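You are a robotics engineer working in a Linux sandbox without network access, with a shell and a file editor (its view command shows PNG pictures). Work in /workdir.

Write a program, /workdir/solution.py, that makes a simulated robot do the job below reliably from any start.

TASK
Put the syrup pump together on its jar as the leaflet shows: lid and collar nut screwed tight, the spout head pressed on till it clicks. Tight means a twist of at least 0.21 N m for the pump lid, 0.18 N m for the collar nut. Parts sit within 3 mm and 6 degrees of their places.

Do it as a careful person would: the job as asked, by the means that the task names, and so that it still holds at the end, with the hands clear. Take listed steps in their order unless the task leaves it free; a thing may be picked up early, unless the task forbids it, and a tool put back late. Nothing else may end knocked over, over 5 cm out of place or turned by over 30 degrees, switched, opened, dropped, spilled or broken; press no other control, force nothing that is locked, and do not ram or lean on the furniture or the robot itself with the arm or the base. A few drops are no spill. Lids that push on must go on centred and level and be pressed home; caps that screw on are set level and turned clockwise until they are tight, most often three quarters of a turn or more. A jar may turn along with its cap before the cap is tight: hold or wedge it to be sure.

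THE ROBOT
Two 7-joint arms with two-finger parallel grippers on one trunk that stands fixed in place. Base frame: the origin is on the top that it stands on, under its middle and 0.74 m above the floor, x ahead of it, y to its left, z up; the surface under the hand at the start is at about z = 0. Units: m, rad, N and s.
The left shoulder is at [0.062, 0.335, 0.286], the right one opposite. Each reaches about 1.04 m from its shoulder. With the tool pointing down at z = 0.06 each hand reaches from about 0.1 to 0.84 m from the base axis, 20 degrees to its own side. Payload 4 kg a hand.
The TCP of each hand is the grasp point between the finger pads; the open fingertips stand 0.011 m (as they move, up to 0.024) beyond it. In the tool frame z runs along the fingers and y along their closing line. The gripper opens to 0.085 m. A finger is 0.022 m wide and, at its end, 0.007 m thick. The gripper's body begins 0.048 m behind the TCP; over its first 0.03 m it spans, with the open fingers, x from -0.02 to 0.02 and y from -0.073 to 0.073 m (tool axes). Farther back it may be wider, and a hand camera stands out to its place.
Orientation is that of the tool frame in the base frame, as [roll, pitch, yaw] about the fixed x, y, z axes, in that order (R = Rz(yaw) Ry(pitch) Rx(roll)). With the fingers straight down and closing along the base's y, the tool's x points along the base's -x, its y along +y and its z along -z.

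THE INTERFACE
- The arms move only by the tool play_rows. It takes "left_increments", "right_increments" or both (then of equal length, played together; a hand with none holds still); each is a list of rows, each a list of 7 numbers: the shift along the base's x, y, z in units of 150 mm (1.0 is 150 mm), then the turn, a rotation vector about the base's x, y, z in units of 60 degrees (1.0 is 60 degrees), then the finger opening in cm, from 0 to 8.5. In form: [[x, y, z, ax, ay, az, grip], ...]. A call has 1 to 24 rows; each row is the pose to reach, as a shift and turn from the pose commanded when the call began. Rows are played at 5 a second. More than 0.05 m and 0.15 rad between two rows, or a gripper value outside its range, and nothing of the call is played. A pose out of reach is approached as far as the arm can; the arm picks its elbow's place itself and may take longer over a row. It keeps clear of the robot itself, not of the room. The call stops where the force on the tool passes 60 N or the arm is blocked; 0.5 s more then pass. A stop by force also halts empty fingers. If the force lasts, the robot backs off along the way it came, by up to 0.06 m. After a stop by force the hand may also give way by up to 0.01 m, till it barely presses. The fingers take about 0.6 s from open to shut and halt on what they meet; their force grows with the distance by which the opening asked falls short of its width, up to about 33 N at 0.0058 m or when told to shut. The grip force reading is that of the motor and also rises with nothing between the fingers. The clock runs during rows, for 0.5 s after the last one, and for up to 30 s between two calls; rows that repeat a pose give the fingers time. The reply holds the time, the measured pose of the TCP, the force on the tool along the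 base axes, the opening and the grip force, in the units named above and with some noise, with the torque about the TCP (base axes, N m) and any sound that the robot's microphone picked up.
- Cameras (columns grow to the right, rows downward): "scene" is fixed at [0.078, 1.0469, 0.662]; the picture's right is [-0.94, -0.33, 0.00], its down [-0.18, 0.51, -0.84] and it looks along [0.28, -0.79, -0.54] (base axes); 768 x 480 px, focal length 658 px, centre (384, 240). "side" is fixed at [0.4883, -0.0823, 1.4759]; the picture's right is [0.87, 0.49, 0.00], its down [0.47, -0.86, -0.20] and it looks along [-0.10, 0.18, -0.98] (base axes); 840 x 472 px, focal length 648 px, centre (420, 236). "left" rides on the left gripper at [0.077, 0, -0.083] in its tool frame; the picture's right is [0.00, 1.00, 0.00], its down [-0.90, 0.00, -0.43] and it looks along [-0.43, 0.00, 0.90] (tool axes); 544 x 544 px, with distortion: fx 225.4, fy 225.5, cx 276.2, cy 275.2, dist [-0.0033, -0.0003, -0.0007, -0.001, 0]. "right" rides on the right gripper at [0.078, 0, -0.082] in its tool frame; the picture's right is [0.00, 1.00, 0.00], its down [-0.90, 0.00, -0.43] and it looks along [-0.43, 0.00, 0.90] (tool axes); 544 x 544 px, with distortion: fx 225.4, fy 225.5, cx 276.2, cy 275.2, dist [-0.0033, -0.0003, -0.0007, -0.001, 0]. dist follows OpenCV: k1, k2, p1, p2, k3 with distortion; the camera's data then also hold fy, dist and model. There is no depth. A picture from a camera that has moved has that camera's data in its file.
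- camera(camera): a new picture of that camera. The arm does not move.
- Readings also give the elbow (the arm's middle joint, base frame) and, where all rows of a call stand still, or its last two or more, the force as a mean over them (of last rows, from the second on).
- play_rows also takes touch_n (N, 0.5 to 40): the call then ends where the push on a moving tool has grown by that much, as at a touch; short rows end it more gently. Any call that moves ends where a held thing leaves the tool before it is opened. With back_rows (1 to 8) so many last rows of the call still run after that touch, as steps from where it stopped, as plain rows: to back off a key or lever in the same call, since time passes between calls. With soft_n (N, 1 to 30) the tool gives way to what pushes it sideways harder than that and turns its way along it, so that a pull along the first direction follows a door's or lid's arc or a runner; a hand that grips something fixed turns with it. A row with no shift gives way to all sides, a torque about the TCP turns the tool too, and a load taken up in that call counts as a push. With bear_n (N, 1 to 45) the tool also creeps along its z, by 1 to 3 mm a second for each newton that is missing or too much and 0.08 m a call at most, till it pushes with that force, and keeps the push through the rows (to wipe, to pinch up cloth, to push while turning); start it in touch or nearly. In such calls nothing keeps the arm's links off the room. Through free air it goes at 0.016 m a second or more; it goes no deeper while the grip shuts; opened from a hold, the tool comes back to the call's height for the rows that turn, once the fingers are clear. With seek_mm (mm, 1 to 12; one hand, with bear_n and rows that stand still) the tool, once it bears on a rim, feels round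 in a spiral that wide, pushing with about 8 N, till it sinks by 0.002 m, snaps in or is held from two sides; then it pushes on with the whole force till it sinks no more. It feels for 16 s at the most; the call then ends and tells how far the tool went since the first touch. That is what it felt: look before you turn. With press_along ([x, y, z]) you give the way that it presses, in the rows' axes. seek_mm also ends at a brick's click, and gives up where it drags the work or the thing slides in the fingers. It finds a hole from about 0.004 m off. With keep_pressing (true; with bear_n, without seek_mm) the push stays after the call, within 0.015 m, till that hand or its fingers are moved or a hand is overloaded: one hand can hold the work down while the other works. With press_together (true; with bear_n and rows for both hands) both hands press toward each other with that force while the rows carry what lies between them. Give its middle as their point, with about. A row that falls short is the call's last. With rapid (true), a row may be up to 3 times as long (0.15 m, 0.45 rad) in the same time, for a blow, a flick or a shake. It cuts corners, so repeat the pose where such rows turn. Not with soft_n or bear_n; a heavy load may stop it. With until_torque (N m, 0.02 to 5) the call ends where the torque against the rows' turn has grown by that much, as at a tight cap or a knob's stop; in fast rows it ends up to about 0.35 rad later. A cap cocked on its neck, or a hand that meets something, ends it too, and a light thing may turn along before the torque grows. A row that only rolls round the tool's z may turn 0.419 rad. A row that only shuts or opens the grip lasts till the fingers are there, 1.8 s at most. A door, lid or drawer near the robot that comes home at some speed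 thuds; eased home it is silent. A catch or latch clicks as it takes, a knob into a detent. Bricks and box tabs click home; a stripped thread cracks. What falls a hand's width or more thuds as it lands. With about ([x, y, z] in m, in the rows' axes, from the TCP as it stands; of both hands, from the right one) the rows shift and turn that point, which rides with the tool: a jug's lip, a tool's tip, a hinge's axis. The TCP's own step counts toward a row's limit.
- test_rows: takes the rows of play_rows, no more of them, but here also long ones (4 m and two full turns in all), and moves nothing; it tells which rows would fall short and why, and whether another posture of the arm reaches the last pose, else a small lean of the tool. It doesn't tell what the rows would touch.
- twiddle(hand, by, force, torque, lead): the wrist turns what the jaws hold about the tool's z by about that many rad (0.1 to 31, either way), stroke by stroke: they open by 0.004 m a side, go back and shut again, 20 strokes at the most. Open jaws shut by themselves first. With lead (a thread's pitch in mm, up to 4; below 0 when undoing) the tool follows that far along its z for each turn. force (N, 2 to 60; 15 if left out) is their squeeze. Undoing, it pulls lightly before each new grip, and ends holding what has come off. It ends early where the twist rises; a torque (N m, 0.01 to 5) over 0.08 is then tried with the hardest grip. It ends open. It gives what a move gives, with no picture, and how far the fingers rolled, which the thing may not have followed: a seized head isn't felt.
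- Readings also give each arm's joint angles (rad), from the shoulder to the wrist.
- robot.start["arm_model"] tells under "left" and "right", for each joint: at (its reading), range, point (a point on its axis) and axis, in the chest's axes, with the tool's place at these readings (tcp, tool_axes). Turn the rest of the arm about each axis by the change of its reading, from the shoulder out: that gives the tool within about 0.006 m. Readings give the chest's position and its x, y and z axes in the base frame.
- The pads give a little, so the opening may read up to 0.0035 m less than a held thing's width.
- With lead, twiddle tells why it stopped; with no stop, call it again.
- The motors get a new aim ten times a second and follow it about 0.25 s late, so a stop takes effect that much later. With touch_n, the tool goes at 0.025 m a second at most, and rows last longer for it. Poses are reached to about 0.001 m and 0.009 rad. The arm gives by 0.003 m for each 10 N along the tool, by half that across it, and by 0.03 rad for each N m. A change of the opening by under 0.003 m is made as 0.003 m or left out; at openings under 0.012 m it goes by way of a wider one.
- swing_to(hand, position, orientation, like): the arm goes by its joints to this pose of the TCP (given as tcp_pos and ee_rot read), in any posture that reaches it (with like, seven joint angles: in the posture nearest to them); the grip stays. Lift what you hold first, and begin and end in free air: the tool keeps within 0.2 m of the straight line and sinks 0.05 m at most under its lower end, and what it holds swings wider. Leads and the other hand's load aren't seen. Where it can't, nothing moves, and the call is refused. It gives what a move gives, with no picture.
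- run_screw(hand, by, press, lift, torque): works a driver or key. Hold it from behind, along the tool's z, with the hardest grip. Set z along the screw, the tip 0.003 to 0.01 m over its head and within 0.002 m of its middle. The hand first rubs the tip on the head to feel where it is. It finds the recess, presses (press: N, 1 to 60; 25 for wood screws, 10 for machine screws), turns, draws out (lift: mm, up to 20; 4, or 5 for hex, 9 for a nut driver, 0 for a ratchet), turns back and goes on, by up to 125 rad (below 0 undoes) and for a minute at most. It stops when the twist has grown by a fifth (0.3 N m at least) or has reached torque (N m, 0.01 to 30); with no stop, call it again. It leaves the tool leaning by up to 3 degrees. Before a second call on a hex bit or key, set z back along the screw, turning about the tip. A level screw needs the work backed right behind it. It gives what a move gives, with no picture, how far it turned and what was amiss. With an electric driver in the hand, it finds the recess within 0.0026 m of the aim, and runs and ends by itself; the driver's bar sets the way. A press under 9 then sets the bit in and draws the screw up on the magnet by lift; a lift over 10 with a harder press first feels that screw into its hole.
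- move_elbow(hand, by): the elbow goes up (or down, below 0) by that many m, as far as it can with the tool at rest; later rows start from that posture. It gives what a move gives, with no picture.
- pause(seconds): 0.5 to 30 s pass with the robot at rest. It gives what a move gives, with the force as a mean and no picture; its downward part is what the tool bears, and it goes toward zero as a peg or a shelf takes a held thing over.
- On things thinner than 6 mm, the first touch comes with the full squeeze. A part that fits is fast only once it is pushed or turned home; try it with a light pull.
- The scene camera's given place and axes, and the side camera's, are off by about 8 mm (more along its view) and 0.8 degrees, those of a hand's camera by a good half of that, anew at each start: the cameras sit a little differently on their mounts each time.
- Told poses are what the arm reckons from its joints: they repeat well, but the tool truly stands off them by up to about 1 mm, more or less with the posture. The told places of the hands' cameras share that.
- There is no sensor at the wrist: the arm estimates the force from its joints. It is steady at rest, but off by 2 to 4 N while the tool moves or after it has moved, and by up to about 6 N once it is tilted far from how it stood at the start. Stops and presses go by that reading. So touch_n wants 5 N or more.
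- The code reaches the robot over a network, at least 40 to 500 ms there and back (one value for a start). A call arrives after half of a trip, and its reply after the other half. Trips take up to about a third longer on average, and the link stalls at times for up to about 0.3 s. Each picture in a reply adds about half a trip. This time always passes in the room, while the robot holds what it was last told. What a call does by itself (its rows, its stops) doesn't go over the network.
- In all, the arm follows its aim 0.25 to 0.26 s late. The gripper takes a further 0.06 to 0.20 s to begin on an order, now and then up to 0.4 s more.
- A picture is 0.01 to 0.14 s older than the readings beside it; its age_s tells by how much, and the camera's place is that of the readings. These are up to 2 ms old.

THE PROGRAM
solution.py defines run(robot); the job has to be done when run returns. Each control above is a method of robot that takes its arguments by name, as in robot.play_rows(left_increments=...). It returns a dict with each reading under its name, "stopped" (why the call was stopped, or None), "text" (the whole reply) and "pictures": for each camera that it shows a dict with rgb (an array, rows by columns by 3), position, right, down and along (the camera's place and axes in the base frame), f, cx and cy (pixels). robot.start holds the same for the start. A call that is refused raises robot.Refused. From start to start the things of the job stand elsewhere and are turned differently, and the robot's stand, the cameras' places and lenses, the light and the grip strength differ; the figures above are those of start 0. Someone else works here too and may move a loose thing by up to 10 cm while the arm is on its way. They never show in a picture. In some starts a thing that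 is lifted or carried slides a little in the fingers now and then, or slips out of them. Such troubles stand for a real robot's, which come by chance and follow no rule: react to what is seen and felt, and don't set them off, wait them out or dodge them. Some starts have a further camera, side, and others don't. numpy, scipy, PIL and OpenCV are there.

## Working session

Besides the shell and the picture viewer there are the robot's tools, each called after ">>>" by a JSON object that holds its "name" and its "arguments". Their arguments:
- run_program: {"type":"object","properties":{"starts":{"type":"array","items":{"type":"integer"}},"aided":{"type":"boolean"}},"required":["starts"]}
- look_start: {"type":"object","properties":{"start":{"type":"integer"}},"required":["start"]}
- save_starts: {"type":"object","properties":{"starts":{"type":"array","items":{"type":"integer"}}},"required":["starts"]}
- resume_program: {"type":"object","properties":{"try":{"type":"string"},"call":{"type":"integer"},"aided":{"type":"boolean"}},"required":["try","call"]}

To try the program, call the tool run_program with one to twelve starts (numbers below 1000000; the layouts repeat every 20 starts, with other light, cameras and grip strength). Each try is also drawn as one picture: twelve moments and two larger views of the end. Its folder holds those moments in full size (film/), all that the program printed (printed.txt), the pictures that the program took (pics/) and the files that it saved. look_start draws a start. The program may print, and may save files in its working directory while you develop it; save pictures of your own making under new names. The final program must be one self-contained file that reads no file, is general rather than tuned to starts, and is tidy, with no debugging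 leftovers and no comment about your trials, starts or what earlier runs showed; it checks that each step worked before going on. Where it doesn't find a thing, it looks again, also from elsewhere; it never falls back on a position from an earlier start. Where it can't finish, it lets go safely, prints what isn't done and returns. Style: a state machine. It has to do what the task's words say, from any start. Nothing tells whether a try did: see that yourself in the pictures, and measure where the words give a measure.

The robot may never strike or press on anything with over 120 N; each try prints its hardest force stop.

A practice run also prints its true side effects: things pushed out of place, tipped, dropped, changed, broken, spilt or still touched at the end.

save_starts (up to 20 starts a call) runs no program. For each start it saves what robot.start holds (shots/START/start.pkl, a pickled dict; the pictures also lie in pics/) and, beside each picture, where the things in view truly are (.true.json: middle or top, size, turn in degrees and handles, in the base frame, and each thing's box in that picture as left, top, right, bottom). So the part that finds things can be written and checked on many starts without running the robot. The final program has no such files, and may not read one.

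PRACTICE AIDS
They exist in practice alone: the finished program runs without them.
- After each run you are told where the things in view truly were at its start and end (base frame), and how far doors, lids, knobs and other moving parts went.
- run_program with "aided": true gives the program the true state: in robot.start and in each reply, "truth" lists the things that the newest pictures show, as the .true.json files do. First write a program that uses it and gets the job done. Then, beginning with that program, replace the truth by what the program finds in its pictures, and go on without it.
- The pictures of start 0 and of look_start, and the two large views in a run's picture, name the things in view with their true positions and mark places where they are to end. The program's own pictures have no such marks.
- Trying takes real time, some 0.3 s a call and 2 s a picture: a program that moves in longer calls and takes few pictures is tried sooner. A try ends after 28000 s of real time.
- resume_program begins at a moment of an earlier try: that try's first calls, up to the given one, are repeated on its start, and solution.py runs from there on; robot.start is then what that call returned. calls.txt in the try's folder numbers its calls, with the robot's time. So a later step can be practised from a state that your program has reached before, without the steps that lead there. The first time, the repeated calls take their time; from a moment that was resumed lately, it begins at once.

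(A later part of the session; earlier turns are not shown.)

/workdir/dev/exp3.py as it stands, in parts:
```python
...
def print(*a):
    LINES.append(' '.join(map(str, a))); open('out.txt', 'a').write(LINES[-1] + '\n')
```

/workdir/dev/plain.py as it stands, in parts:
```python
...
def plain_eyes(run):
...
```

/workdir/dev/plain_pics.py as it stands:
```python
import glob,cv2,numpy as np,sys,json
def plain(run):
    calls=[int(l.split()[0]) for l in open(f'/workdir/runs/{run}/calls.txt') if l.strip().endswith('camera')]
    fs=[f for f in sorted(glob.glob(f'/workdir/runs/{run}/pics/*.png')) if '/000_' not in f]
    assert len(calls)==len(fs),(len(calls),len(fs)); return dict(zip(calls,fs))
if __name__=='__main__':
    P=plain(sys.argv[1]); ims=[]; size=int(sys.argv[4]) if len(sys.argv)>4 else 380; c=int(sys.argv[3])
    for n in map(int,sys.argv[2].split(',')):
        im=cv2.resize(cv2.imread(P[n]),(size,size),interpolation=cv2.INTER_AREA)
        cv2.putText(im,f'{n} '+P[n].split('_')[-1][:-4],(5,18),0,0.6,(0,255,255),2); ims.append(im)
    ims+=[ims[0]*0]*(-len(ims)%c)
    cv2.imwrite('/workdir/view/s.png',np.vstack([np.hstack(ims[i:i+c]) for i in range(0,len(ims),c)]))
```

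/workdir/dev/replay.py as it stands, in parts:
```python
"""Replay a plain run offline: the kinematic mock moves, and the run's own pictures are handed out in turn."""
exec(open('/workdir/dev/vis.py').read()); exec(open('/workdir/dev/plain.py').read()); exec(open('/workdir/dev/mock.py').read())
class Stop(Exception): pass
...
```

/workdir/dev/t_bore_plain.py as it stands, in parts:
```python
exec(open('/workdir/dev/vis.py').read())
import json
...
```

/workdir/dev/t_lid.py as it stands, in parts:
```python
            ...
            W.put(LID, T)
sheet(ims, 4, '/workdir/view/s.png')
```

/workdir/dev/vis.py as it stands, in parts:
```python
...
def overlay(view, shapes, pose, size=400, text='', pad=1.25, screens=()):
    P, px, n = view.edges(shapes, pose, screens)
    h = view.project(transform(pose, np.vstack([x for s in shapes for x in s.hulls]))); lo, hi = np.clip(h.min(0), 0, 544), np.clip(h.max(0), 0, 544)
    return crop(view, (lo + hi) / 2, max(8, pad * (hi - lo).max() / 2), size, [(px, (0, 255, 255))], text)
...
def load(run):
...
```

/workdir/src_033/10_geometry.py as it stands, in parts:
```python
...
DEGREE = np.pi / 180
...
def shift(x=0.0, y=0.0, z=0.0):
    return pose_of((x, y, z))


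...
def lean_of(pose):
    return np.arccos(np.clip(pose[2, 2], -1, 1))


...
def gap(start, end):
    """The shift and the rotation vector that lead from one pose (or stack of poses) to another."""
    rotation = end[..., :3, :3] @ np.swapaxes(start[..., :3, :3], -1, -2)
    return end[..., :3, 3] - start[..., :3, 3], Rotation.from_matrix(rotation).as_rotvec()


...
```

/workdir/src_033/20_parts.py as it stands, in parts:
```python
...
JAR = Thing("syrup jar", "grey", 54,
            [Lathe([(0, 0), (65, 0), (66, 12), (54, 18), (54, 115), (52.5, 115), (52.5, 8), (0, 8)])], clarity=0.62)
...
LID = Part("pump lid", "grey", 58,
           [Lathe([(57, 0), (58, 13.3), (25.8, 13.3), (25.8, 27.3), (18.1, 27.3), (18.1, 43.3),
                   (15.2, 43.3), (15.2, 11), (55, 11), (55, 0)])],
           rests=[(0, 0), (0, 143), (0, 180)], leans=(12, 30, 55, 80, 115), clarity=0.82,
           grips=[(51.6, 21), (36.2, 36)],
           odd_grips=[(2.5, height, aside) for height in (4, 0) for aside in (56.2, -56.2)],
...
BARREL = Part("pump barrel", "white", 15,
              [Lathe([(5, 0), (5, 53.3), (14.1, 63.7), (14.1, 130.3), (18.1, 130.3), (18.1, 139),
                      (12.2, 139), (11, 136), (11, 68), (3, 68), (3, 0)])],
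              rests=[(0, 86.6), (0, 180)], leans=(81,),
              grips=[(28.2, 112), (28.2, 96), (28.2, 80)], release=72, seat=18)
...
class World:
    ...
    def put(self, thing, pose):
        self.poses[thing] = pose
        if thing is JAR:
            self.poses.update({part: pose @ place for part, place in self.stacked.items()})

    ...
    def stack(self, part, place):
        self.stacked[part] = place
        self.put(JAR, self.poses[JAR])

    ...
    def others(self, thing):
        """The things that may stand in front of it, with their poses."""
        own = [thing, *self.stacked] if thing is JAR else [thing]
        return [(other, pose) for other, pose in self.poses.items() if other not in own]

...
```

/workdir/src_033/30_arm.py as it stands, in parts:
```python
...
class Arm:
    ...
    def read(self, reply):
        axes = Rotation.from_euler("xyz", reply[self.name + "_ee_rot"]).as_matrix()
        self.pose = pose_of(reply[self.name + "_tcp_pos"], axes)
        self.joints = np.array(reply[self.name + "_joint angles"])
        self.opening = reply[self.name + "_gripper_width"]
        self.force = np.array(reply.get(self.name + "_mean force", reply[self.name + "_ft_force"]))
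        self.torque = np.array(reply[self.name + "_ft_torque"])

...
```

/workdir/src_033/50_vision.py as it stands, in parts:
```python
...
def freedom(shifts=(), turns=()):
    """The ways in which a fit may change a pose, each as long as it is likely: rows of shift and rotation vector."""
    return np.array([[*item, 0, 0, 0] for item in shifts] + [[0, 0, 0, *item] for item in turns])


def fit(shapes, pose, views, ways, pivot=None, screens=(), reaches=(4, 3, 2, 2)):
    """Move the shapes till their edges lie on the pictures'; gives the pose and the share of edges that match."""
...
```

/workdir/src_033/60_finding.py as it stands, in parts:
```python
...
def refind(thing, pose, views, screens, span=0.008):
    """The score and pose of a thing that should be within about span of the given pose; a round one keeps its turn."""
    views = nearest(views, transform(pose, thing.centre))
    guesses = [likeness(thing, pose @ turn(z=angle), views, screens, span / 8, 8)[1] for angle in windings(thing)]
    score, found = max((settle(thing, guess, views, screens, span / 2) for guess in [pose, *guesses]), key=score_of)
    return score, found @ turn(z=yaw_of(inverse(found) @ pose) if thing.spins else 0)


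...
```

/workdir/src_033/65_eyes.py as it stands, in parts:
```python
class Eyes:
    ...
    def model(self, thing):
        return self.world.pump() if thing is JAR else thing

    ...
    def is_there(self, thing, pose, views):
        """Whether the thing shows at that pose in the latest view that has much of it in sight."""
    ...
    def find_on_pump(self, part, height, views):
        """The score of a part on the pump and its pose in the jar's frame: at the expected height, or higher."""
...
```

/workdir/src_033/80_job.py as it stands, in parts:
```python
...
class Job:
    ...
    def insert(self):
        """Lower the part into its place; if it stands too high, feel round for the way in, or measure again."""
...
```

>>> {"name": "run_program", "arguments": {"starts": [196,197,198,199,200,201,202,203,204,205,206,207]}}

```text
start 196: the program ran to its end; ended at 845 s after 387 calls; force stops 0; side effects: none; picture: runs/034_start196/film.png
truly, at the start (base frame, m): syrup jar middle [0.371, 0.016, 0.058], turned -86.0 degrees; pump barrel middle [0.473, -0.094, 0.014], turned -161.0 degrees; valve ball middle [0.368, -0.153, 0.007], turned 32.0 degrees; pump spring middle [0.203, -0.202, 0.023], turned 77.0 degrees; pump plunger middle [0.419, -0.251, 0.054], turned -86.0 degrees; guide bush middle [0.176, 0.05, 0.013], turned 151.0 degrees; portion ring middle [0.503, -0.01, 0.008], turned -14.0 degrees; pump lid middle [0.335, 0.231, 0.022], turned 112.0 degrees; collar nut middle [0.227, -0.083, 0.014], turned 43.0 degrees; spout head middle [0.195, 0.419, 0.013], turned 76.0 degrees; drain rack middle [0.417, -0.226, 0.027], turned -86.0 degrees; leaflet middle [0.64, 0.304, 0.133], turned -86.0 degrees
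truly, at the end (base frame, m): syrup jar middle [0.372, 0.016, 0.058], turned -86.0 degrees; pump barrel middle [0.372, 0.017, 0.088], turned -51.0 degrees; valve ball middle [0.368, -0.153, 0.007], turned 32.0 degrees; pump spring middle [0.203, -0.202, 0.023], turned 77.0 degrees; pump plunger middle [0.419, -0.251, 0.054], turned -86.0 degrees; guide bush middle [0.176, 0.05, 0.013], turned 151.0 degrees; portion ring middle [0.503, -0.01, 0.008], turned -14.0 degrees; pump lid middle [0.372, 0.016, 0.127], turned -53.0 degrees; collar nut middle [0.227, -0.083, 0.014], turned 43.0 degrees; spout head middle [0.195, 0.419, 0.013], turned 76.0 degrees; drain rack middle [0.417, -0.226, 0.027], turned -86.0 degrees
align: the syrup jar is not where it was
check: the syrup jar is not where it was
check: the syrup jar is not where it was
check: the syrup jar is not where it was
not done: pump barrel, valve ball, pump spring, pump plunger, guide bush, collar nut, portion ring, spout head

start 197: the program ran to its end; ended at 578 s after 342 calls; force stops 0; side effects: none; picture: runs/034_start197/film.png
truly, at the start (base frame, m): syrup jar middle [0.471, 0.139, 0.058], turned 170.0 degrees; pump barrel middle [0.327, 0.178, 0.014], turned -39.0 degrees; valve ball middle [0.473, -0.045, 0.007], turned 117.0 degrees; pump spring middle [0.153, -0.007, 0.023], turned -78.0 degrees; pump plunger middle [0.366, -0.095, 0.054], turned -92.0 degrees; guide bush middle [0.168, -0.082, 0.013], turned -132.0 degrees; portion ring middle [0.226, -0.177, 0.008], turned -40.0 degrees; pump lid middle [0.397, 0.358, 0.022], turned -95.0 degrees; collar nut middle [0.278, 0.318, 0.014], turned 55.0 degrees; spout head middle [0.092, 0.442, 0.013],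 turned 165.0 degrees; drain rack middle [0.367, -0.07, 0.027], turned -92.0 degrees; leaflet middle [0.615, 0.511, 0.133], turned -92.0 degrees
truly, at the end (base frame, m): syrup jar middle [0.471, 0.139, 0.058], turned 170.0 degrees; pump barrel middle [0.47, 0.138, 0.088], turned -21.0 degrees; valve ball middle [0.47, 0.138, 0.091], turned 117.0 degrees; pump spring middle [0.47, 0.139, 0.109], turned -14.0 degrees; pump plunger middle [0.47, 0.139, 0.177], turned -147.0 degrees; guide bush middle [0.471, 0.139, 0.162], turned -66.0 degrees; portion ring middle [0.47, 0.139, 0.182], turned 50.0 degrees; pump lid middle [0.471, 0.139, 0.127], turned 88.0 degrees; collar nut middle [0.471, 0.139, 0.15], turned 63.0 degrees; spout head middle [0.438, 0.143, 0.223], turned 173.0 degrees
the pump is put together

start 198: the program ran to its end; ended at 593 s after 339 calls; force stops 0; side effects: none; picture: runs/034_start198/film.png
truly, at the start (base frame, m): syrup jar middle [0.373, 0.254, 0.058], turned -96.0 degrees; pump barrel middle [0.3, 0.072, 0.014], turned 151.0 degrees; valve ball middle [0.207, 0.108, 0.007], turned -166.0 degrees; pump spring middle [0.47, -0.113, 0.023], turned 27.0 degrees; pump plunger middle [0.276, -0.156, 0.054], turned -97.0 degrees; guide bush middle [0.414, -0.015, 0.013], turned 87.0 degrees; portion ring middle [0.217, 0.076, 0.008], turned -14.0 degrees; pump lid middle [0.367, 0.44, 0.022], turned 94.0 degrees; collar nut middle [0.176, 0.009, 0.014], turned -116.0 degrees; spout head middle [0.19, 0.355, 0.013], turned 30.0 degrees; leaflet middle [0.609, 0.334, 0.133], turned -103.0 degrees; drain rack middle [0.279, -0.131, 0.027], turned -97.0 degrees
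truly, at the end (base frame, m): syrup jar middle [0.373, 0.253, 0.058], turned -96.0 degrees; pump barrel middle [0.373, 0.253, 0.088], turned 146.0 degrees; valve ball middle [0.373, 0.253, 0.091], turned 32.0 degrees; pump spring middle [0.373, 0.252, 0.109], turned 112.0 degrees; pump plunger middle [0.373, 0.253, 0.177], turned 2.0 degrees; guide bush middle [0.373, 0.253, 0.162], turned 145.0 degrees; portion ring middle [0.373, 0.253, 0.182], turned -14.0 degrees; pump lid middle [0.373, 0.253, 0.127], turned -79.0 degrees; collar nut middle [0.373, 0.253, 0.15], turned -139.0 degrees; spout head middle [0.369, 0.221, 0.224], turned -96.0 degrees
the pump is put together

start 199: the program ran to its end; ended at 618 s after 324 calls; force stops 0; side effects: none; picture: runs/034_start199/film.png
truly, at the start (base frame, m): syrup jar middle [0.291, 0.055, 0.058], turned 89.0 degrees; pump barrel middle [0.388, -0.062, 0.016], turned 171.0 degrees; valve ball middle [0.381, 0.043, 0.007], turned -34.0 degrees; pump spring middle [0.187, -0.032, 0.023], turned -119.0 degrees; pump plunger middle [0.35, -0.24, 0.054], turned -90.0 degrees; guide bush middle [0.135, -0.164, 0.013], turned 151.0 degrees; portion ring middle [0.547, -0.103, 0.008], turned -63.0 degrees; pump lid middle [0.293, 0.239, 0.022], turned 72.0 degrees; collar nut middle [0.133, 0.062, 0.014], turned 140.0 degrees; spout head middle [0.028, 0.222, 0.013], turned -149.0 degrees; drain rack middle [0.35, -0.215, 0.027], turned -90.0 degrees; leaflet middle [0.576, 0.237, 0.133], turned -80.0 degrees
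truly, at the end (base frame, m): syrup jar middle [0.292, 0.055, 0.058], turned 89.0 degrees; pump barrel middle [0.293, 0.055, 0.088], turned 116.0 degrees; valve ball middle [0.293, 0.055, 0.091], turned -18.0 degrees; pump spring middle [0.294, 0.054, 0.109], turned -123.0 degrees; pump plunger middle [0.293, 0.055, 0.177], turned -90.0 degrees; guide bush middle [0.293, 0.055, 0.162], turned 91.0 degrees; portion ring middle [0.293, 0.055, 0.182], turned -92.0 degrees; pump lid middle [0.292, 0.055, 0.127], turned -103.0 degrees; collar nut middle [0.292, 0.055, 0.15], turned 166.0 degrees; spout head middle [0.293, 0.087, 0.224], turned 90.0 degrees
the pump is put together

start 200: the program ran to its end; ended at 615 s after 335 calls; force stops 0; side effects: none; picture: runs/034_start200/film.png
truly, at the start (base frame, m): syrup jar middle [0.421, 0.135, 0.058], turned -1.0 degrees; pump barrel middle [0.252, -0.164, 0.022], turned 13.0 degrees; valve ball middle [0.213, 0.24, 0.007], turned -9.0 degrees; pump spring middle [0.541, -0.06, 0.023], turned -37.0 degrees; pump plunger middle [0.301, -0.089, 0.054], turned -106.0 degrees; guide bush middle [0.357, 0.237, 0.013], turned 88.0 degrees; portion ring middle [0.303, 0.306, 0.008], turned -176.0 degrees; pump lid middle [0.447, 0.49, 0.022], turned -153.0 degrees; collar nut middle [0.232, 0.319, 0.014], turned -176.0 degrees; spout head middle [0.176, 0.153, 0.013], turned -60.0 degrees; leaflet middle [0.645, 0.49, 0.133], turned -91.0 degrees; drain rack middle [0.308, -0.065, 0.027], turned -106.0 degrees
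truly, at the end (base frame, m): syrup jar middle [0.421, 0.135, 0.058], turned -1.0 degrees; pump barrel middle [0.42, 0.135, 0.088], turned -122.0 degrees; valve ball middle [0.42, 0.135, 0.091], turned -25.0 degrees; pump spring middle [0.42, 0.136, 0.109], turned -41.0 degrees; pump plunger middle [0.42, 0.136, 0.177], turned -45.0 degrees; guide bush middle [0.42, 0.136, 0.162], turned 106.0 degrees; portion ring middle [0.42, 0.135, 0.182], turned -144.0 degrees; pump lid middle [0.421, 0.135, 0.127], turned 28.0 degrees; collar nut middle [0.421, 0.135, 0.15], turned -141.0 degrees; spout head middle [0.452, 0.135, 0.224], turned -1.0 degrees
the pump is put together

start 201: the program ran to its end; ended at 750 s after 379 calls; force stops 0; side effects: none; picture: runs/034_start201/film.png
truly, at the start (base frame, m): syrup jar middle [0.413, 0.131, 0.058], turned -116.0 degrees; pump barrel middle [0.251, -0.233, 0.016], turned 153.0 degrees; valve ball middle [0.172, 0.053, 0.007], turned 145.0 degrees; pump spring middle [0.269, 0.054, 0.023], turned -42.0 degrees; pump plunger middle [0.255, -0.145, 0.054], turned 155.0 degrees; guide bush middle [0.116, -0.2, 0.013], turned -56.0 degrees; portion ring middle [0.296, 0.003, 0.008], turned -2.0 degrees; pump lid middle [0.619, 0.045, 0.022], turned -53.0 degrees; collar nut middle [0.681, -0.132, 0.014], turned 79.0 degrees; spout head middle [0.799, 0.02, 0.013], turned 101.0 degrees; leaflet middle [0.665, -0.336, 0.133], turned 172.0 degrees; drain rack middle [0.277, -0.156, 0.027], turned 155.0 degrees
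truly, at the end (base frame, m): syrup jar middle [0.414, 0.131, 0.058], turned -116.0 degrees; pump barrel middle [0.414, 0.13, 0.088], turned -176.0 degrees; valve ball middle [0.414, 0.13, 0.091], turned 155.0 degrees; pump spring middle [0.413, 0.129, 0.109], turned -32.0 degrees; pump plunger middle [0.413, 0.13, 0.177], turned 87.0 degrees; guide bush middle [0.413, 0.13, 0.162], turned -178.0 degrees; portion ring middle [0.414, 0.13, 0.182], turned -2.0 degrees; pump lid middle [0.414, 0.131, 0.127], turned 148.0 degrees; collar nut middle [0.414, 0.131, 0.15], turned 120.0 degrees; spout head middle [0.399, 0.101, 0.224], turned -116.0 degrees
approach: the collar nut is not where it was
the pump is put together

start 202: the program ran to its end; ended at 617 s after 335 calls; force stops 0; side effects: none; picture: runs/034_start202/film.png
truly, at the start (base frame, m): syrup jar middle [0.484, 0.009, 0.058], turned -173.0 degrees; pump barrel middle [0.374, -0.157, 0.014], turned 127.0 degrees; valve ball middle [0.589, -0.192, 0.007], turned -43.0 degrees; pump spring middle [0.42, -0.2, 0.023], turned 19.0 degrees; pump plunger middle [0.216, -0.148, 0.054], turned -172.0 degrees; guide bush middle [0.081, 0.048, 0.013], turned 157.0 degrees; portion ring middle [0.308, -0.01, 0.008], turned 70.0 degrees; pump lid middle [0.725, -0.113, 0.022], turned -83.0 degrees; collar nut middle [0.593, 0.133, 0.014], turned -168.0 degrees; spout head middle [0.756, 0.004, 0.013], turned 1.0 degrees; drain rack middle [0.241, -0.144, 0.027], turned -172.0 degrees; leaflet middle [0.761, -0.334, 0.133], turned -176.0 degrees
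truly, at the end (base frame, m): syrup jar middle [0.483, 0.009, 0.058], turned -173.0 degrees; pump barrel middle [0.483, 0.009, 0.088], turned 135.0 degrees; valve ball middle [0.483, 0.009, 0.091], turned -17.0 degrees; pump spring middle [0.484, 0.009, 0.109], turned 60.0 degrees; pump plunger middle [0.483, 0.01, 0.177], turned -83.0 degrees; guide bush middle [0.484, 0.009, 0.162], turned -150.0 degrees; portion ring middle [0.483, 0.01, 0.182], turned 102.0 degrees; pump lid middle [0.483, 0.009, 0.127], turned 95.0 degrees; collar nut middle [0.483, 0.009, 0.15], turned 143.0 degrees; spout head middle [0.451, 0.006, 0.223], turned -173.0 degrees
the pump is put together

start 203: the program ran to its end; ended at 746 s after 416 calls; force stops 0; side effects: none; picture: runs/034_start203/film.png
truly, at the start (base frame, m): syrup jar middle [0.49, -0.107, 0.058], turned 8.0 degrees; pump barrel middle [0.174, -0.17, 0.014], turned -80.0 degrees; pump spring middle [0.48, 0.006, 0.023], turned -69.0 degrees; pump plunger middle [0.171, -0.016, 0.054], turned 160.0 degrees; guide bush middle [0.472, 0.126, 0.013], turned 81.0 degrees; portion ring middle [0.33, 0.127, 0.008], turned 128.0 degrees; pump lid middle [0.7, -0.103, 0.022], turned 31.0 degrees; collar nut middle [0.589, 0.195, 0.014], turned 30.0 degrees; spout head middle [0.83, -0.029, 0.013], turned -75.0 degrees
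truly, at the end (base frame, m): syrup jar middle [0.409, -0.075, 0.058], turned 8.0 degrees; pump barrel middle [0.409, -0.075, 0.088], turned -47.0 degrees; pump spring middle [0.41, -0.075, 0.109], turned -99.0 degrees; pump plunger middle [0.409, -0.075, 0.177], turned 115.0 degrees; guide bush middle [0.409, -0.075, 0.162], turned 79.0 degrees; portion ring middle [0.409, -0.075, 0.182], turned 83.0 degrees; pump lid middle [0.409, -0.075, 0.127], turned -64.0 degrees; collar nut middle [0.409, -0.075, 0.15], turned 10.0 degrees; spout head middle [0.441, -0.072, 0.224], turned 6.0 degrees
align: the syrup jar is not where it was
the pump is put together

start 204: the program ran to its end; ended at 667 s after 379 calls; force stops 0; side effects: none; picture: runs/034_start204/film.png
truly, at the start (base frame, m): syrup jar middle [0.174, -0.012, 0.058], turned 79.0 degrees; pump barrel middle [0.293, -0.306, 0.014], turned -89.0 degrees; valve ball middle [0.215, -0.289, 0.007], turned 9.0 degrees; pump spring middle [0.252, -0.205, 0.023], turned -66.0 degrees; pump plunger middle [0.349, -0.206, 0.054], turned -93.0 degrees; guide bush middle [0.523, -0.121, 0.013], turned 121.0 degrees; portion ring middle [0.17, -0.171, 0.008], turned -82.0 degrees; pump lid middle [0.162, 0.194, 0.022], turned 85.0 degrees; collar nut middle [0.236, 0.385, 0.014], turned -131.0 degrees; spout head middle [0.413, 0.063, 0.013], turned -138.0 degrees; drain rack middle [0.351, -0.181, 0.027], turned -93.0 degrees; leaflet middle [0.461, 0.402, 0.133], turned -79.0 degrees
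truly, at the end (base frame, m): syrup jar middle [0.174, -0.012, 0.058], turned 79.0 degrees; pump barrel middle [0.174, -0.012, 0.088], turned -103.0 degrees; pump spring middle [0.175, -0.012, 0.109], turned -76.0 degrees; pump plunger middle [0.174, -0.012, 0.177], turned -88.0 degrees; guide bush middle [0.174, -0.013, 0.162], turned 180.0 degrees; portion ring middle [0.174, -0.012, 0.182], turned -111.0 degrees; pump lid middle [0.174, -0.012, 0.127], turned -65.0 degrees; collar nut middle [0.174, -0.012, 0.15], turned -120.0 degrees; spout head middle [0.179, 0.019, 0.224], turned 80.0 degrees
approach: the guide bush is not where it was
the pump is put together

start 205: the program ran to its end; ended at 925 s after 507 calls; force stops 0; side effects: none; picture: runs/034_start205/film.png
truly, at the start (base frame, m): syrup jar middle [0.195, 0.096, 0.058], turned -156.0 degrees; pump barrel middle [0.511, -0.142, 0.014], turned 105.0 degrees; valve ball middle [0.289, 0.229, 0.007], turned -61.0 degrees; pump spring middle [0.407, 0.169, 0.023], turned -105.0 degrees; pump plunger middle [0.449, -0.009, 0.054], turned -93.0 degrees; guide bush middle [0.277, -0.033, 0.013], turned -28.0 degrees; portion ring middle [0.28, -0.107, 0.008], turned -22.0 degrees; pump lid middle [0.302, 0.368, 0.022], turned 88.0 degrees; collar nut middle [0.219, 0.25, 0.014], turned -27.0 degrees; spout head middle [0.131, 0.532, 0.013], turned 34.0 degrees; leaflet middle [0.565, 0.4, 0.133], turned -92.0 degrees; drain rack middle [0.45, 0.016, 0.027], turned -93.0 degrees
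truly, at the end (base frame, m): syrup jar middle [0.195, 0.095, 0.058], turned -156.0 degrees; pump barrel middle [0.195, 0.094, 0.088], turned 155.0 degrees; pump spring middle [0.195, 0.093, 0.109], turned -137.0 degrees; pump plunger middle [0.195, 0.094, 0.177], turned -149.0 degrees; guide bush middle [0.195, 0.094, 0.162], turned -56.0 degrees; portion ring middle [0.195, 0.094, 0.182], turned -90.0 degrees; pump lid middle [0.195, 0.095, 0.127], turned -116.0 degrees; collar nut middle [0.195, 0.095, 0.15], turned -19.0 degrees; spout head middle [0.165, 0.082, 0.224], turned -157.0 degrees
align: a move ended early: stopped in row 1 (left hand): the held thing left the tool; the commanded pose is now the measured one
align: a move ended early: stopped in row 4 (left hand): the held thing left the tool; the commanded pose is now the measured one
lift: a move ended early: stopped in row 1 (right hand): the held thing left the tool; the commanded pose is now the measured one
the pump is put together

start 206: the program ran to its end; ended at 558 s after 326 calls; force stops 0; side effects: none; picture: runs/034_start206/film.png
truly, at the start (base frame, m): syrup jar middle [0.373, 0.082, 0.058], turned -80.0 degrees; pump barrel middle [0.434, -0.132, 0.016], turned -27.0 degrees; valve ball middle [0.431, -0.383, 0.007], turned 87.0 degrees; pump spring middle [0.489, -0.291, 0.023], turned 59.0 degrees; pump plunger middle [0.371, -0.21, 0.054], turned -91.0 degrees; guide bush middle [0.219, -0.306, 0.013], turned -83.0 degrees; portion ring middle [0.442, -0.273, 0.008], turned -125.0 degrees; pump lid middle [0.374, 0.304, 0.022], turned -87.0 degrees; collar nut middle [0.192, 0.177, 0.014], turned 124.0 degrees; spout head middle [0.194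, 0.044, 0.013], turned -132.0 degrees; leaflet middle [0.629, 0.252, 0.133], turned -94.0 degrees; drain rack middle [0.372, -0.185, 0.027], turned -91.0 degrees
truly, at the end (base frame, m): syrup jar middle [0.373, 0.082, 0.058], turned -80.0 degrees; pump barrel middle [0.373, 0.083, 0.088], turned 78.0 degrees; valve ball middle [0.373, 0.083, 0.091], turned 15.0 degrees; pump spring middle [0.373, 0.083, 0.109], turned 142.0 degrees; pump plunger middle [0.373, 0.083, 0.177], turned -75.0 degrees; guide bush middle [0.373, 0.083, 0.162], turned -100.0 degrees; portion ring middle [0.374, 0.083, 0.182], turned -124.0 degrees; pump lid middle [0.373, 0.082, 0.127], turned 100.0 degrees; collar nut middle [0.373, 0.082, 0.15], turned 174.0 degrees; spout head middle [0.378, 0.051, 0.224], turned -81.0 degrees
the pump is put together

start 207: the program ran to its end; ended at 575 s after 327 calls; force stops 0; side effects: none; picture: runs/034_start207/film.png
truly, at the start (base frame, m): syrup jar middle [0.257, 0.205, 0.058], turned -45.0 degrees; pump barrel middle [0.329, -0.202, 0.014], turned 163.0 degrees; valve ball middle [0.228, -0.136, 0.007], turned 91.0 degrees; pump spring middle [0.403, 0.017, 0.023], turned 124.0 degrees; pump plunger middle [0.424, -0.162, 0.054], turned -107.0 degrees; guide bush middle [0.318, -0.147, 0.013], turned -120.0 degrees; portion ring middle [0.174, 0.062, 0.008], turned -142.0 degrees; pump lid middle [0.266, 0.427, 0.022], turned 49.0 degrees; collar nut middle [0.562, 0.111, 0.014], turned 9.0 degrees; spout head middle [0.428, 0.178, 0.013], turned -110.0 degrees; drain rack middle [0.432, -0.138, 0.027], turned -107.0 degrees; leaflet middle [0.638, 0.409, 0.133], turned -90.0 degrees
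truly, at the end (base frame, m): syrup jar middle [0.257, 0.204, 0.058], turned -45.0 degrees; pump barrel middle [0.257, 0.205, 0.088], turned 120.0 degrees; valve ball middle [0.257, 0.205, 0.091], turned -16.0 degrees; pump spring middle [0.256, 0.205, 0.109], turned 99.0 degrees; pump plunger middle [0.256, 0.205, 0.177], turned -32.0 degrees; guide bush middle [0.257, 0.205, 0.162], turned -137.0 degrees; portion ring middle [0.257, 0.204, 0.182], turned -156.0 degrees; pump lid middle [0.257, 0.204, 0.127], turned -162.0 degrees; collar nut middle [0.257, 0.204, 0.15], turned 41.0 degrees; spout head middle [0.279, 0.182, 0.224], turned -45.0 degrees
the pump is put together
```

```bash
cd /workdir && python3 - <<'E'
import sys, json
sys.path.insert(0,'dev')
from plain_pics import plain
import numpy as np
F=plain('034_start196'); T={int(l.split()[0]):l.split()[1] for l in open('runs/034_start196/calls.txt') if l[0].isdigit()}
for c,f in F.items():
    p=json.load(open(f[:-4]+'.json')); print(c,T[c],f.split('_')[-1][:-4],np.round(p['position'],3),np.round(p['along'],2), end=' | ' if c%2 else '\n')
E
ls shots | head -50 | tr '\n' ' '
```

```text
5 8.3 right [ 0.283 -0.22   0.444] [ 0.43  0.   -0.9 ] | 8 12.6 right [ 0.33  -0.123  0.444] [ 0.   -0.44 -0.9 ]
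11 16.9 right [ 0.458 -0.239  0.444] [-0.43 -0.01 -0.9 ] | 14 21.3 right [ 0.301 -0.276  0.444] [-0.    0.43 -0.9 ]
17 24.9 left [0.284 0.22  0.444] [ 0.43 -0.   -0.9 ] | 20 29.1 left [0.331 0.122 0.443] [-0.    0.44 -0.9 ]
23 33.5 left [0.458 0.24  0.444] [-0.43  0.   -0.9 ] | 26 37.8 left [0.301 0.277 0.444] [ 0.   -0.43 -0.9 ]
32 85.3 right [ 0.1   -0.123  0.394] [ 0.   -0.44 -0.9 ]
36 91.9 left [ 0.101 -0.006  0.394] [-0.    0.43 -0.9 ]
40 96.3 right [ 0.424 -0.146  0.396] [-0.3  -0.31 -0.9 ]
44 101.8 left [0.317 0.015 0.394] [ 0.3   0.31 -0.9 ]
47 106.1 left [0.425 0.285 0.394] [-0.3   0.31 -0.9 ] | 50 115.1 left [0.418 0.209 0.173] [-0.63  0.17 -0.76]
53 118.0 left [0.442 0.203 0.13 ] [-0.63  0.17 -0.76] | 60 126.7 left [0.436 0.051 0.246] [-0.65 -0.   -0.76]
63 129.5 left [0.473 0.017 0.229] [-0.65 -0.   -0.76] | 70 136.9 left [0.487 0.016 0.255] [-0.66  0.   -0.75]
74 143.5 left [0.374 0.094 0.288] [ 0.   -0.43 -0.9 ]
78 151.5 left [ 0.352 -0.057  0.3  ] [ 0.11  0.42 -0.9 ]
81 153.8 left [ 0.353 -0.06   0.266] [ 0.11  0.42 -0.9 ] | 113 223.7 left [ 0.298 -0.004  0.275] [ 0.41  0.12 -0.9 ] | 116 229.3 left [ 0.511 -0.106  0.183] [-0.16  0.45 -0.88]
119 232.2 left [ 0.489 -0.135  0.147] [-0.16  0.46 -0.87] | 126 246.8 left [0.398 0.222 0.218] [-0.24 -0.87  0.43]
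129 252.5 left [0.474 0.251 0.143] [-0.42 -0.23 -0.88] | 138 269.1 right [ 0.284 -0.22   0.444] [ 0.43 -0.   -0.9 ]
142 278.4 right [ 0.33  -0.278  0.445] [ 0.    0.43 -0.9 ]
145 282.7 right [ 0.457 -0.24   0.444] [-0.43 -0.   -0.9 ] | 148 287.0 right [ 0.3   -0.124  0.445] [ 0.   -0.43 -0.9 ]
152 295.7 left [0.284 0.219 0.443] [ 0.43  0.   -0.9 ]
155 297.8 left [0.253 0.2   0.443] [ 0.43  0.   -0.9 ] | 158 300.0 left [0.304 0.24  0.444] [ 0.43  0.   -0.9 ]
161 302.4 left [0.223 0.2   0.444] [ 0.43  0.   -0.9 ] | 164 336.9 left [0.305 0.149 0.147] [ 0.68  0.4  -0.62]
167 339.6 left [0.291 0.142 0.101] [ 0.68  0.39 -0.62] | 174 351.6 left [0.394 0.055 0.395] [-0.28 -0.49 -0.83]
182 364.7 left [0.415 0.092 0.302] [-0.28 -0.49 -0.83]
187 376.1 left [0.371 0.092 0.29 ] [ 0.   -0.43 -0.9 ] | 191 384.4 left [ 0.334 -0.05   0.29 ] [ 0.21  0.38 -0.9 ] | 195 394.8 right [ 0.284 -0.22   0.445] [ 0.43 -0.   -0.9 ] | 199 404.1 right [ 0.33  -0.278  0.444] [-0.    0.43 -0.9 ] | 202 408.4 right [ 0.458 -0.24   0.444] [-0.43 -0.   -0.9 ]
206 414.6 right [ 0.3   -0.123  0.444] [ 0.   -0.43 -0.9 ]
210 423.9 left [0.284 0.22  0.443] [ 0.43  0.   -0.9 ]
214 433.4 left [0.332 0.276 0.444] [ 0.   -0.42 -0.91]
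217 437.6 left [0.457 0.24  0.444] [-0.43 -0.   -0.9 ] | 220 441.9 left [0.301 0.123 0.444] [-0.    0.43 -0.9 ]
224 471.6 right [0.48  0.15  0.205] [ 0.3 -0.3 -0.9]
228 480.6 right [ 0.372 -0.062  0.25 ] [ 0.    0.43 -0.9 ]
231 485.9 right [0.426 0.07  0.25 ] [-0.3 -0.3 -0.9] | 235 495.5 left [0.45  0.016 0.29 ] [-0.43 -0.   -0.9 ] | 238 500.1 left [0.374 0.094 0.29 ] [-0.   -0.43 -0.9 ]
242 508.4 left [ 0.335 -0.048  0.29 ] [ 0.21  0.37 -0.9 ]
246 518.6 right [ 0.284 -0.221  0.445] [ 0.43  0.   -0.9 ]
250 525.0 right [ 0.33  -0.124  0.445] [-0.   -0.43 -0.9 ]
253 529.2 right [ 0.457 -0.24   0.445] [-0.43  0.   -0.9 ] | 256 533.6 right [ 0.3   -0.277  0.444] [ 0.    0.43 -0.9 ]
260 543.6 left [0.284 0.22  0.443] [ 0.43  0.   -0.9 ]
264 552.9 left [0.33  0.276 0.444] [ 0.   -0.43 -0.9 ]
267 557.2 left [0.458 0.24  0.444] [-0.43 -0.   -0.9 ] | 270 561.5 left [0.3   0.123 0.444] [ 0.    0.43 -0.9 ]
274 595.9 left [ 0.366 -0.07   0.284] [ 0.    0.43 -0.9 ]
277 601.2 left [0.427 0.07  0.249] [-0.31 -0.3  -0.9 ] | 281 609.5 left [0.295 0.017 0.249] [ 0.43 -0.   -0.9 ] | 285 618.5 right [ 0.214 -0.464  0.394] [-0.3  0.3 -0.9] | 289 624.8 right [ 0.214 -0.086  0.394] [-0.31 -0.31 -0.9 ] | 293 634.0 left [0.084 0.129 0.394] [ 0.43 -0.   -0.9 ] | 296 639.3 left [0.216 0.345 0.454] [-0.31  0.31 -0.9 ]
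300 646.4 right [ 0.43  -0.334  0.395] [-0.   -0.43 -0.9 ]
304 655.0 right [ 0.43  -0.217  0.394] [ 0.    0.43 -0.9 ]
308 662.9 left [0.485 0.184 0.394] [-0.3 -0.3 -0.9]
311 667.3 left [0.376 0.454 0.394] [ 0.31 -0.3  -0.9 ] | 315 675.9 right [ 0.274 -0.296  0.394] [-0.31 -0.3  -0.9 ] | 318 681.2 right [ 0.143 -0.08   0.395] [ 0.43 -0.   -0.9 ]
322 689.1 left [0.298 0.19  0.394] [-0.43  0.   -0.9 ]
325 693.4 left [0.22  0.536 0.394] [ 0.   -0.43 -0.9 ] | 329 700.7 right [ 0.491 -0.427  0.394] [-0.    0.43 -0.9 ] | 332 705.0 right [ 0.567 -0.08   0.394] [-0.43 -0.   -0.9 ]
336 713.7 left [0.491 0.267 0.394] [-0.   -0.43 -0.9 ]
339 719.6 left [0.545 0.405 0.394] [-0.3  0.3 -0.9] | 343 729.8 right [0.29  0.01  0.284] [ 0.43  0.   -0.9 ] | 347 738.1 right [ 0.427 -0.039  0.249] [-0.31  0.3  -0.9 ] | 351 746.8 left [0.439 0.054 0.291] [-0.37 -0.21 -0.9 ] | 354 750.5 left [0.374 0.095 0.291] [-0.   -0.43 -0.9 ]
358 758.8 left [ 0.335 -0.048  0.29 ] [ 0.22  0.37 -0.9 ]
362 769.2 right [ 0.284 -0.221  0.444] [ 0.43  0.   -0.9 ]
366 775.4 right [ 0.33  -0.124  0.444] [-0.   -0.43 -0.9 ]
369 779.7 right [ 0.458 -0.241  0.445] [-0.43 -0.   -0.9 ] | 372 784.1 right [ 0.3   -0.278  0.444] [-0.    0.43 -0.9 ]
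376 794.6 left [0.284 0.219 0.444] [ 0.43  0.   -0.9 ]
380 803.9 left [0.331 0.276 0.444] [-0.   -0.43 -0.9 ]
383 808.2 left [0.458 0.24  0.444] [-0.43 -0.   -0.9 ] | 386 812.4 left [0.3   0.123 0.444] [ 0.01  0.43 -0.9 ]
0 1 10 11 12 13 14 15 16 17 18 19 2 3 4 5 6 7 8 9 
```

View /workdir/runs/034_start196/film.png

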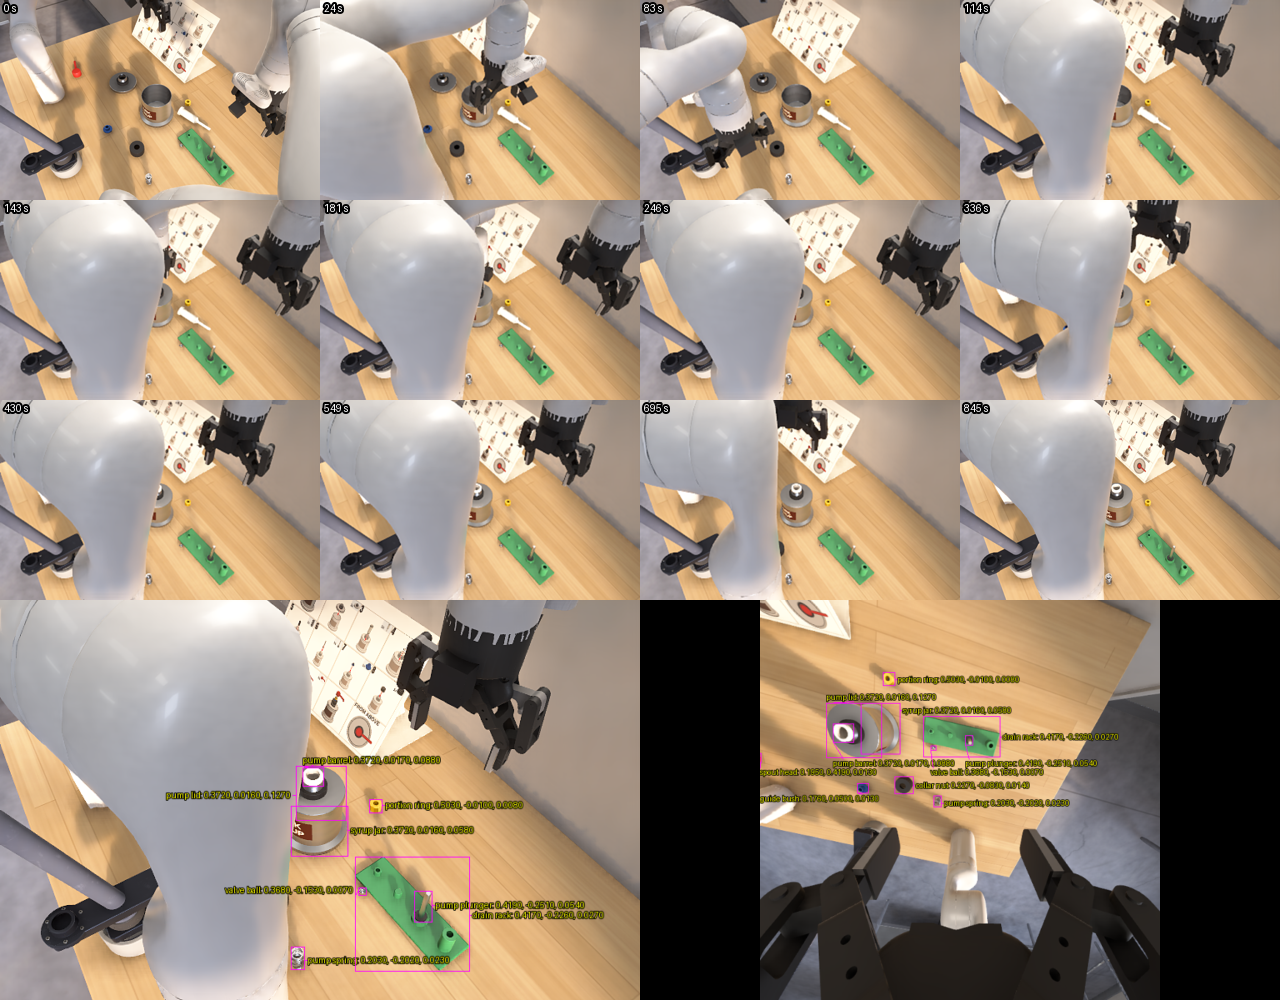

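>>> {"name": "save_starts", "arguments": {"starts": [196,203,205]}}

```text
shots/196: start.pkl, pics/000_scene.true.json, pics/000_right.true.json, pics/000_left.true.json, pics/000_side.true.json
shots/203: start.pkl, pics/000_scene.true.json, pics/000_right.true.json, pics/000_left.true.json, pics/000_side.true.json
shots/205: start.pkl, pics/000_scene.true.json, pics/000_right.true.json, pics/000_left.true.json, pics/000_side.true.json
```

```bash
cd /workdir && export OMP_NUM_THREADS=1 && cat > dev/t_196.py <<'E'
exec(open('/workdir/dev/vis.py').read()); exec(open('/workdir/dev/plain.py').read())
calls, eyes, looks = plain_eyes('034_start196'); W = eyes.world
V = looks([5, 8, 11, 14, 17, 20, 23, 26])
for a in eyes.rig.arms:
    o, r = gap(eyes.told[a], eyes.mounts[a]); print(a.name, 'mount off', o * 1000, r / DEGREE, 'wood', eyes.woods[a])
J = shift(0.372, 0.016, 0); W.put(JAR, J); W.stack(LID, shift(z=LID.seat)); ims = []
for group, opening, barrel in (([113], 0.06, 0), ([126], 0.028, 0), ([174], 0.028, 0), ([187], 0.038, 1), ([187, 191], 0.038, 1), ([228], 0.085, 1), ([231], 0.085, 1), ([235], 0.085, 1), ([235, 238], 0.085, 1), ([235, 238, 242], 0.085, 1), ([242], 0.085, 1), ([343], 0.085, 1)):
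    if barrel: W.stack(BARREL, shift(z=BARREL.seat))
    views = looks(group, opening); W.put(JAR, J)
    sc, pose = eyes.refind(JAR, views); m = eyes.model(JAR)
    match = fit(m.shapes, pose, views[-1:], freedom(0.001 * np.eye(3)), None, W.others(JAR), (3, 2))[1]
    W.put(JAR, pose); on = eyes.find_on_pump(BARREL, BARREL.seat, views) if barrel else (0, np.eye(4))
    print(group, 'score %.2f' % sc, 'err', (pose - J)[:3, 3] * 1000, 'match %.2f' % match, eyes.is_there(JAR, pose, views), 'barrel %.2f' % on[0], on[1][:3, 3] * 1000, '%.1f' % (lean_of(on[1]) / DEGREE))
    ims.append(overlay(views[-1], m.shapes, pose, 400, f'{group} {match:.2f}'))
cv2.imwrite('/workdir/view/s.png', np.vstack([np.hstack(ims[i:i + 4]) for i in range(0, 12, 4)])[..., ::-1])
E
python3 dev/t_196.py
```

```text
left mount off [ 5.86  1.8  -3.58] [0.18 0.27 0.11] wood [-0.33  0.12  5.44]
right mount off [-4.45  2.46  1.69] [ 0.25 -0.07 -0.54] wood [-0.55  0.07  5.1 ]
[113] score 0.94 err [-1.2   0.3  -0.08] match 0.39 True barrel 0.00 [0. 0. 0.] 0.0
[126] score 0.61 err [ 0.14  4.84 -0.06] match 0.24 False barrel 0.00 [0. 0. 0.] 0.0
[174] score 0.78 err [-1.37 -0.57 -0.01] match 0.38 True barrel 0.00 [0. 0. 0.] 0.0
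[187] score 0.86 err [-0.16  2.32  0.1 ] match 0.33 True barrel 0.37 [-0.24 -0.14 16.92] 0.2
[187, 191] score 0.66 err [-0.8   1.25 -0.25] match 0.26 False barrel 0.30 [-0.59  0.29 19.36] 0.5
[228] score 1.30 err [-0.22  0.27 -0.12] match 0.52 True barrel 0.79 [ 0.2  -1.08 17.73] 0.6
[231] score 1.21 err [ 0.2  -0.08  0.13] match 0.49 True barrel 0.84 [ 1.7   2.64 16.33] 2.1
[235] score 0.82 err [1.76 1.45 0.01] match 0.34 True barrel 0.28 [-0.76 -0.33 17.57] 0.6
[235, 238] score 0.73 err [1.56 1.9  0.  ] match 0.30 True barrel 0.28 [ 1.23 -0.27 17.65] 1.0
[235, 238, 242] score 0.63 err [ 1.15  1.81 -0.02] match 0.18 False barrel 0.33 [ 0.63 -0.18 16.29] 0.5
[242] score 0.63 err [-0.72 -1.18  0.02] match 0.27 False barrel 0.21 [ 0.6  -0.62 18.28] 0.7
[343] score 1.23 err [ 0.18  0.29 -0.07] match 0.49 True barrel 0.74 [ 0.   -0.24 18.12] 0.1
```

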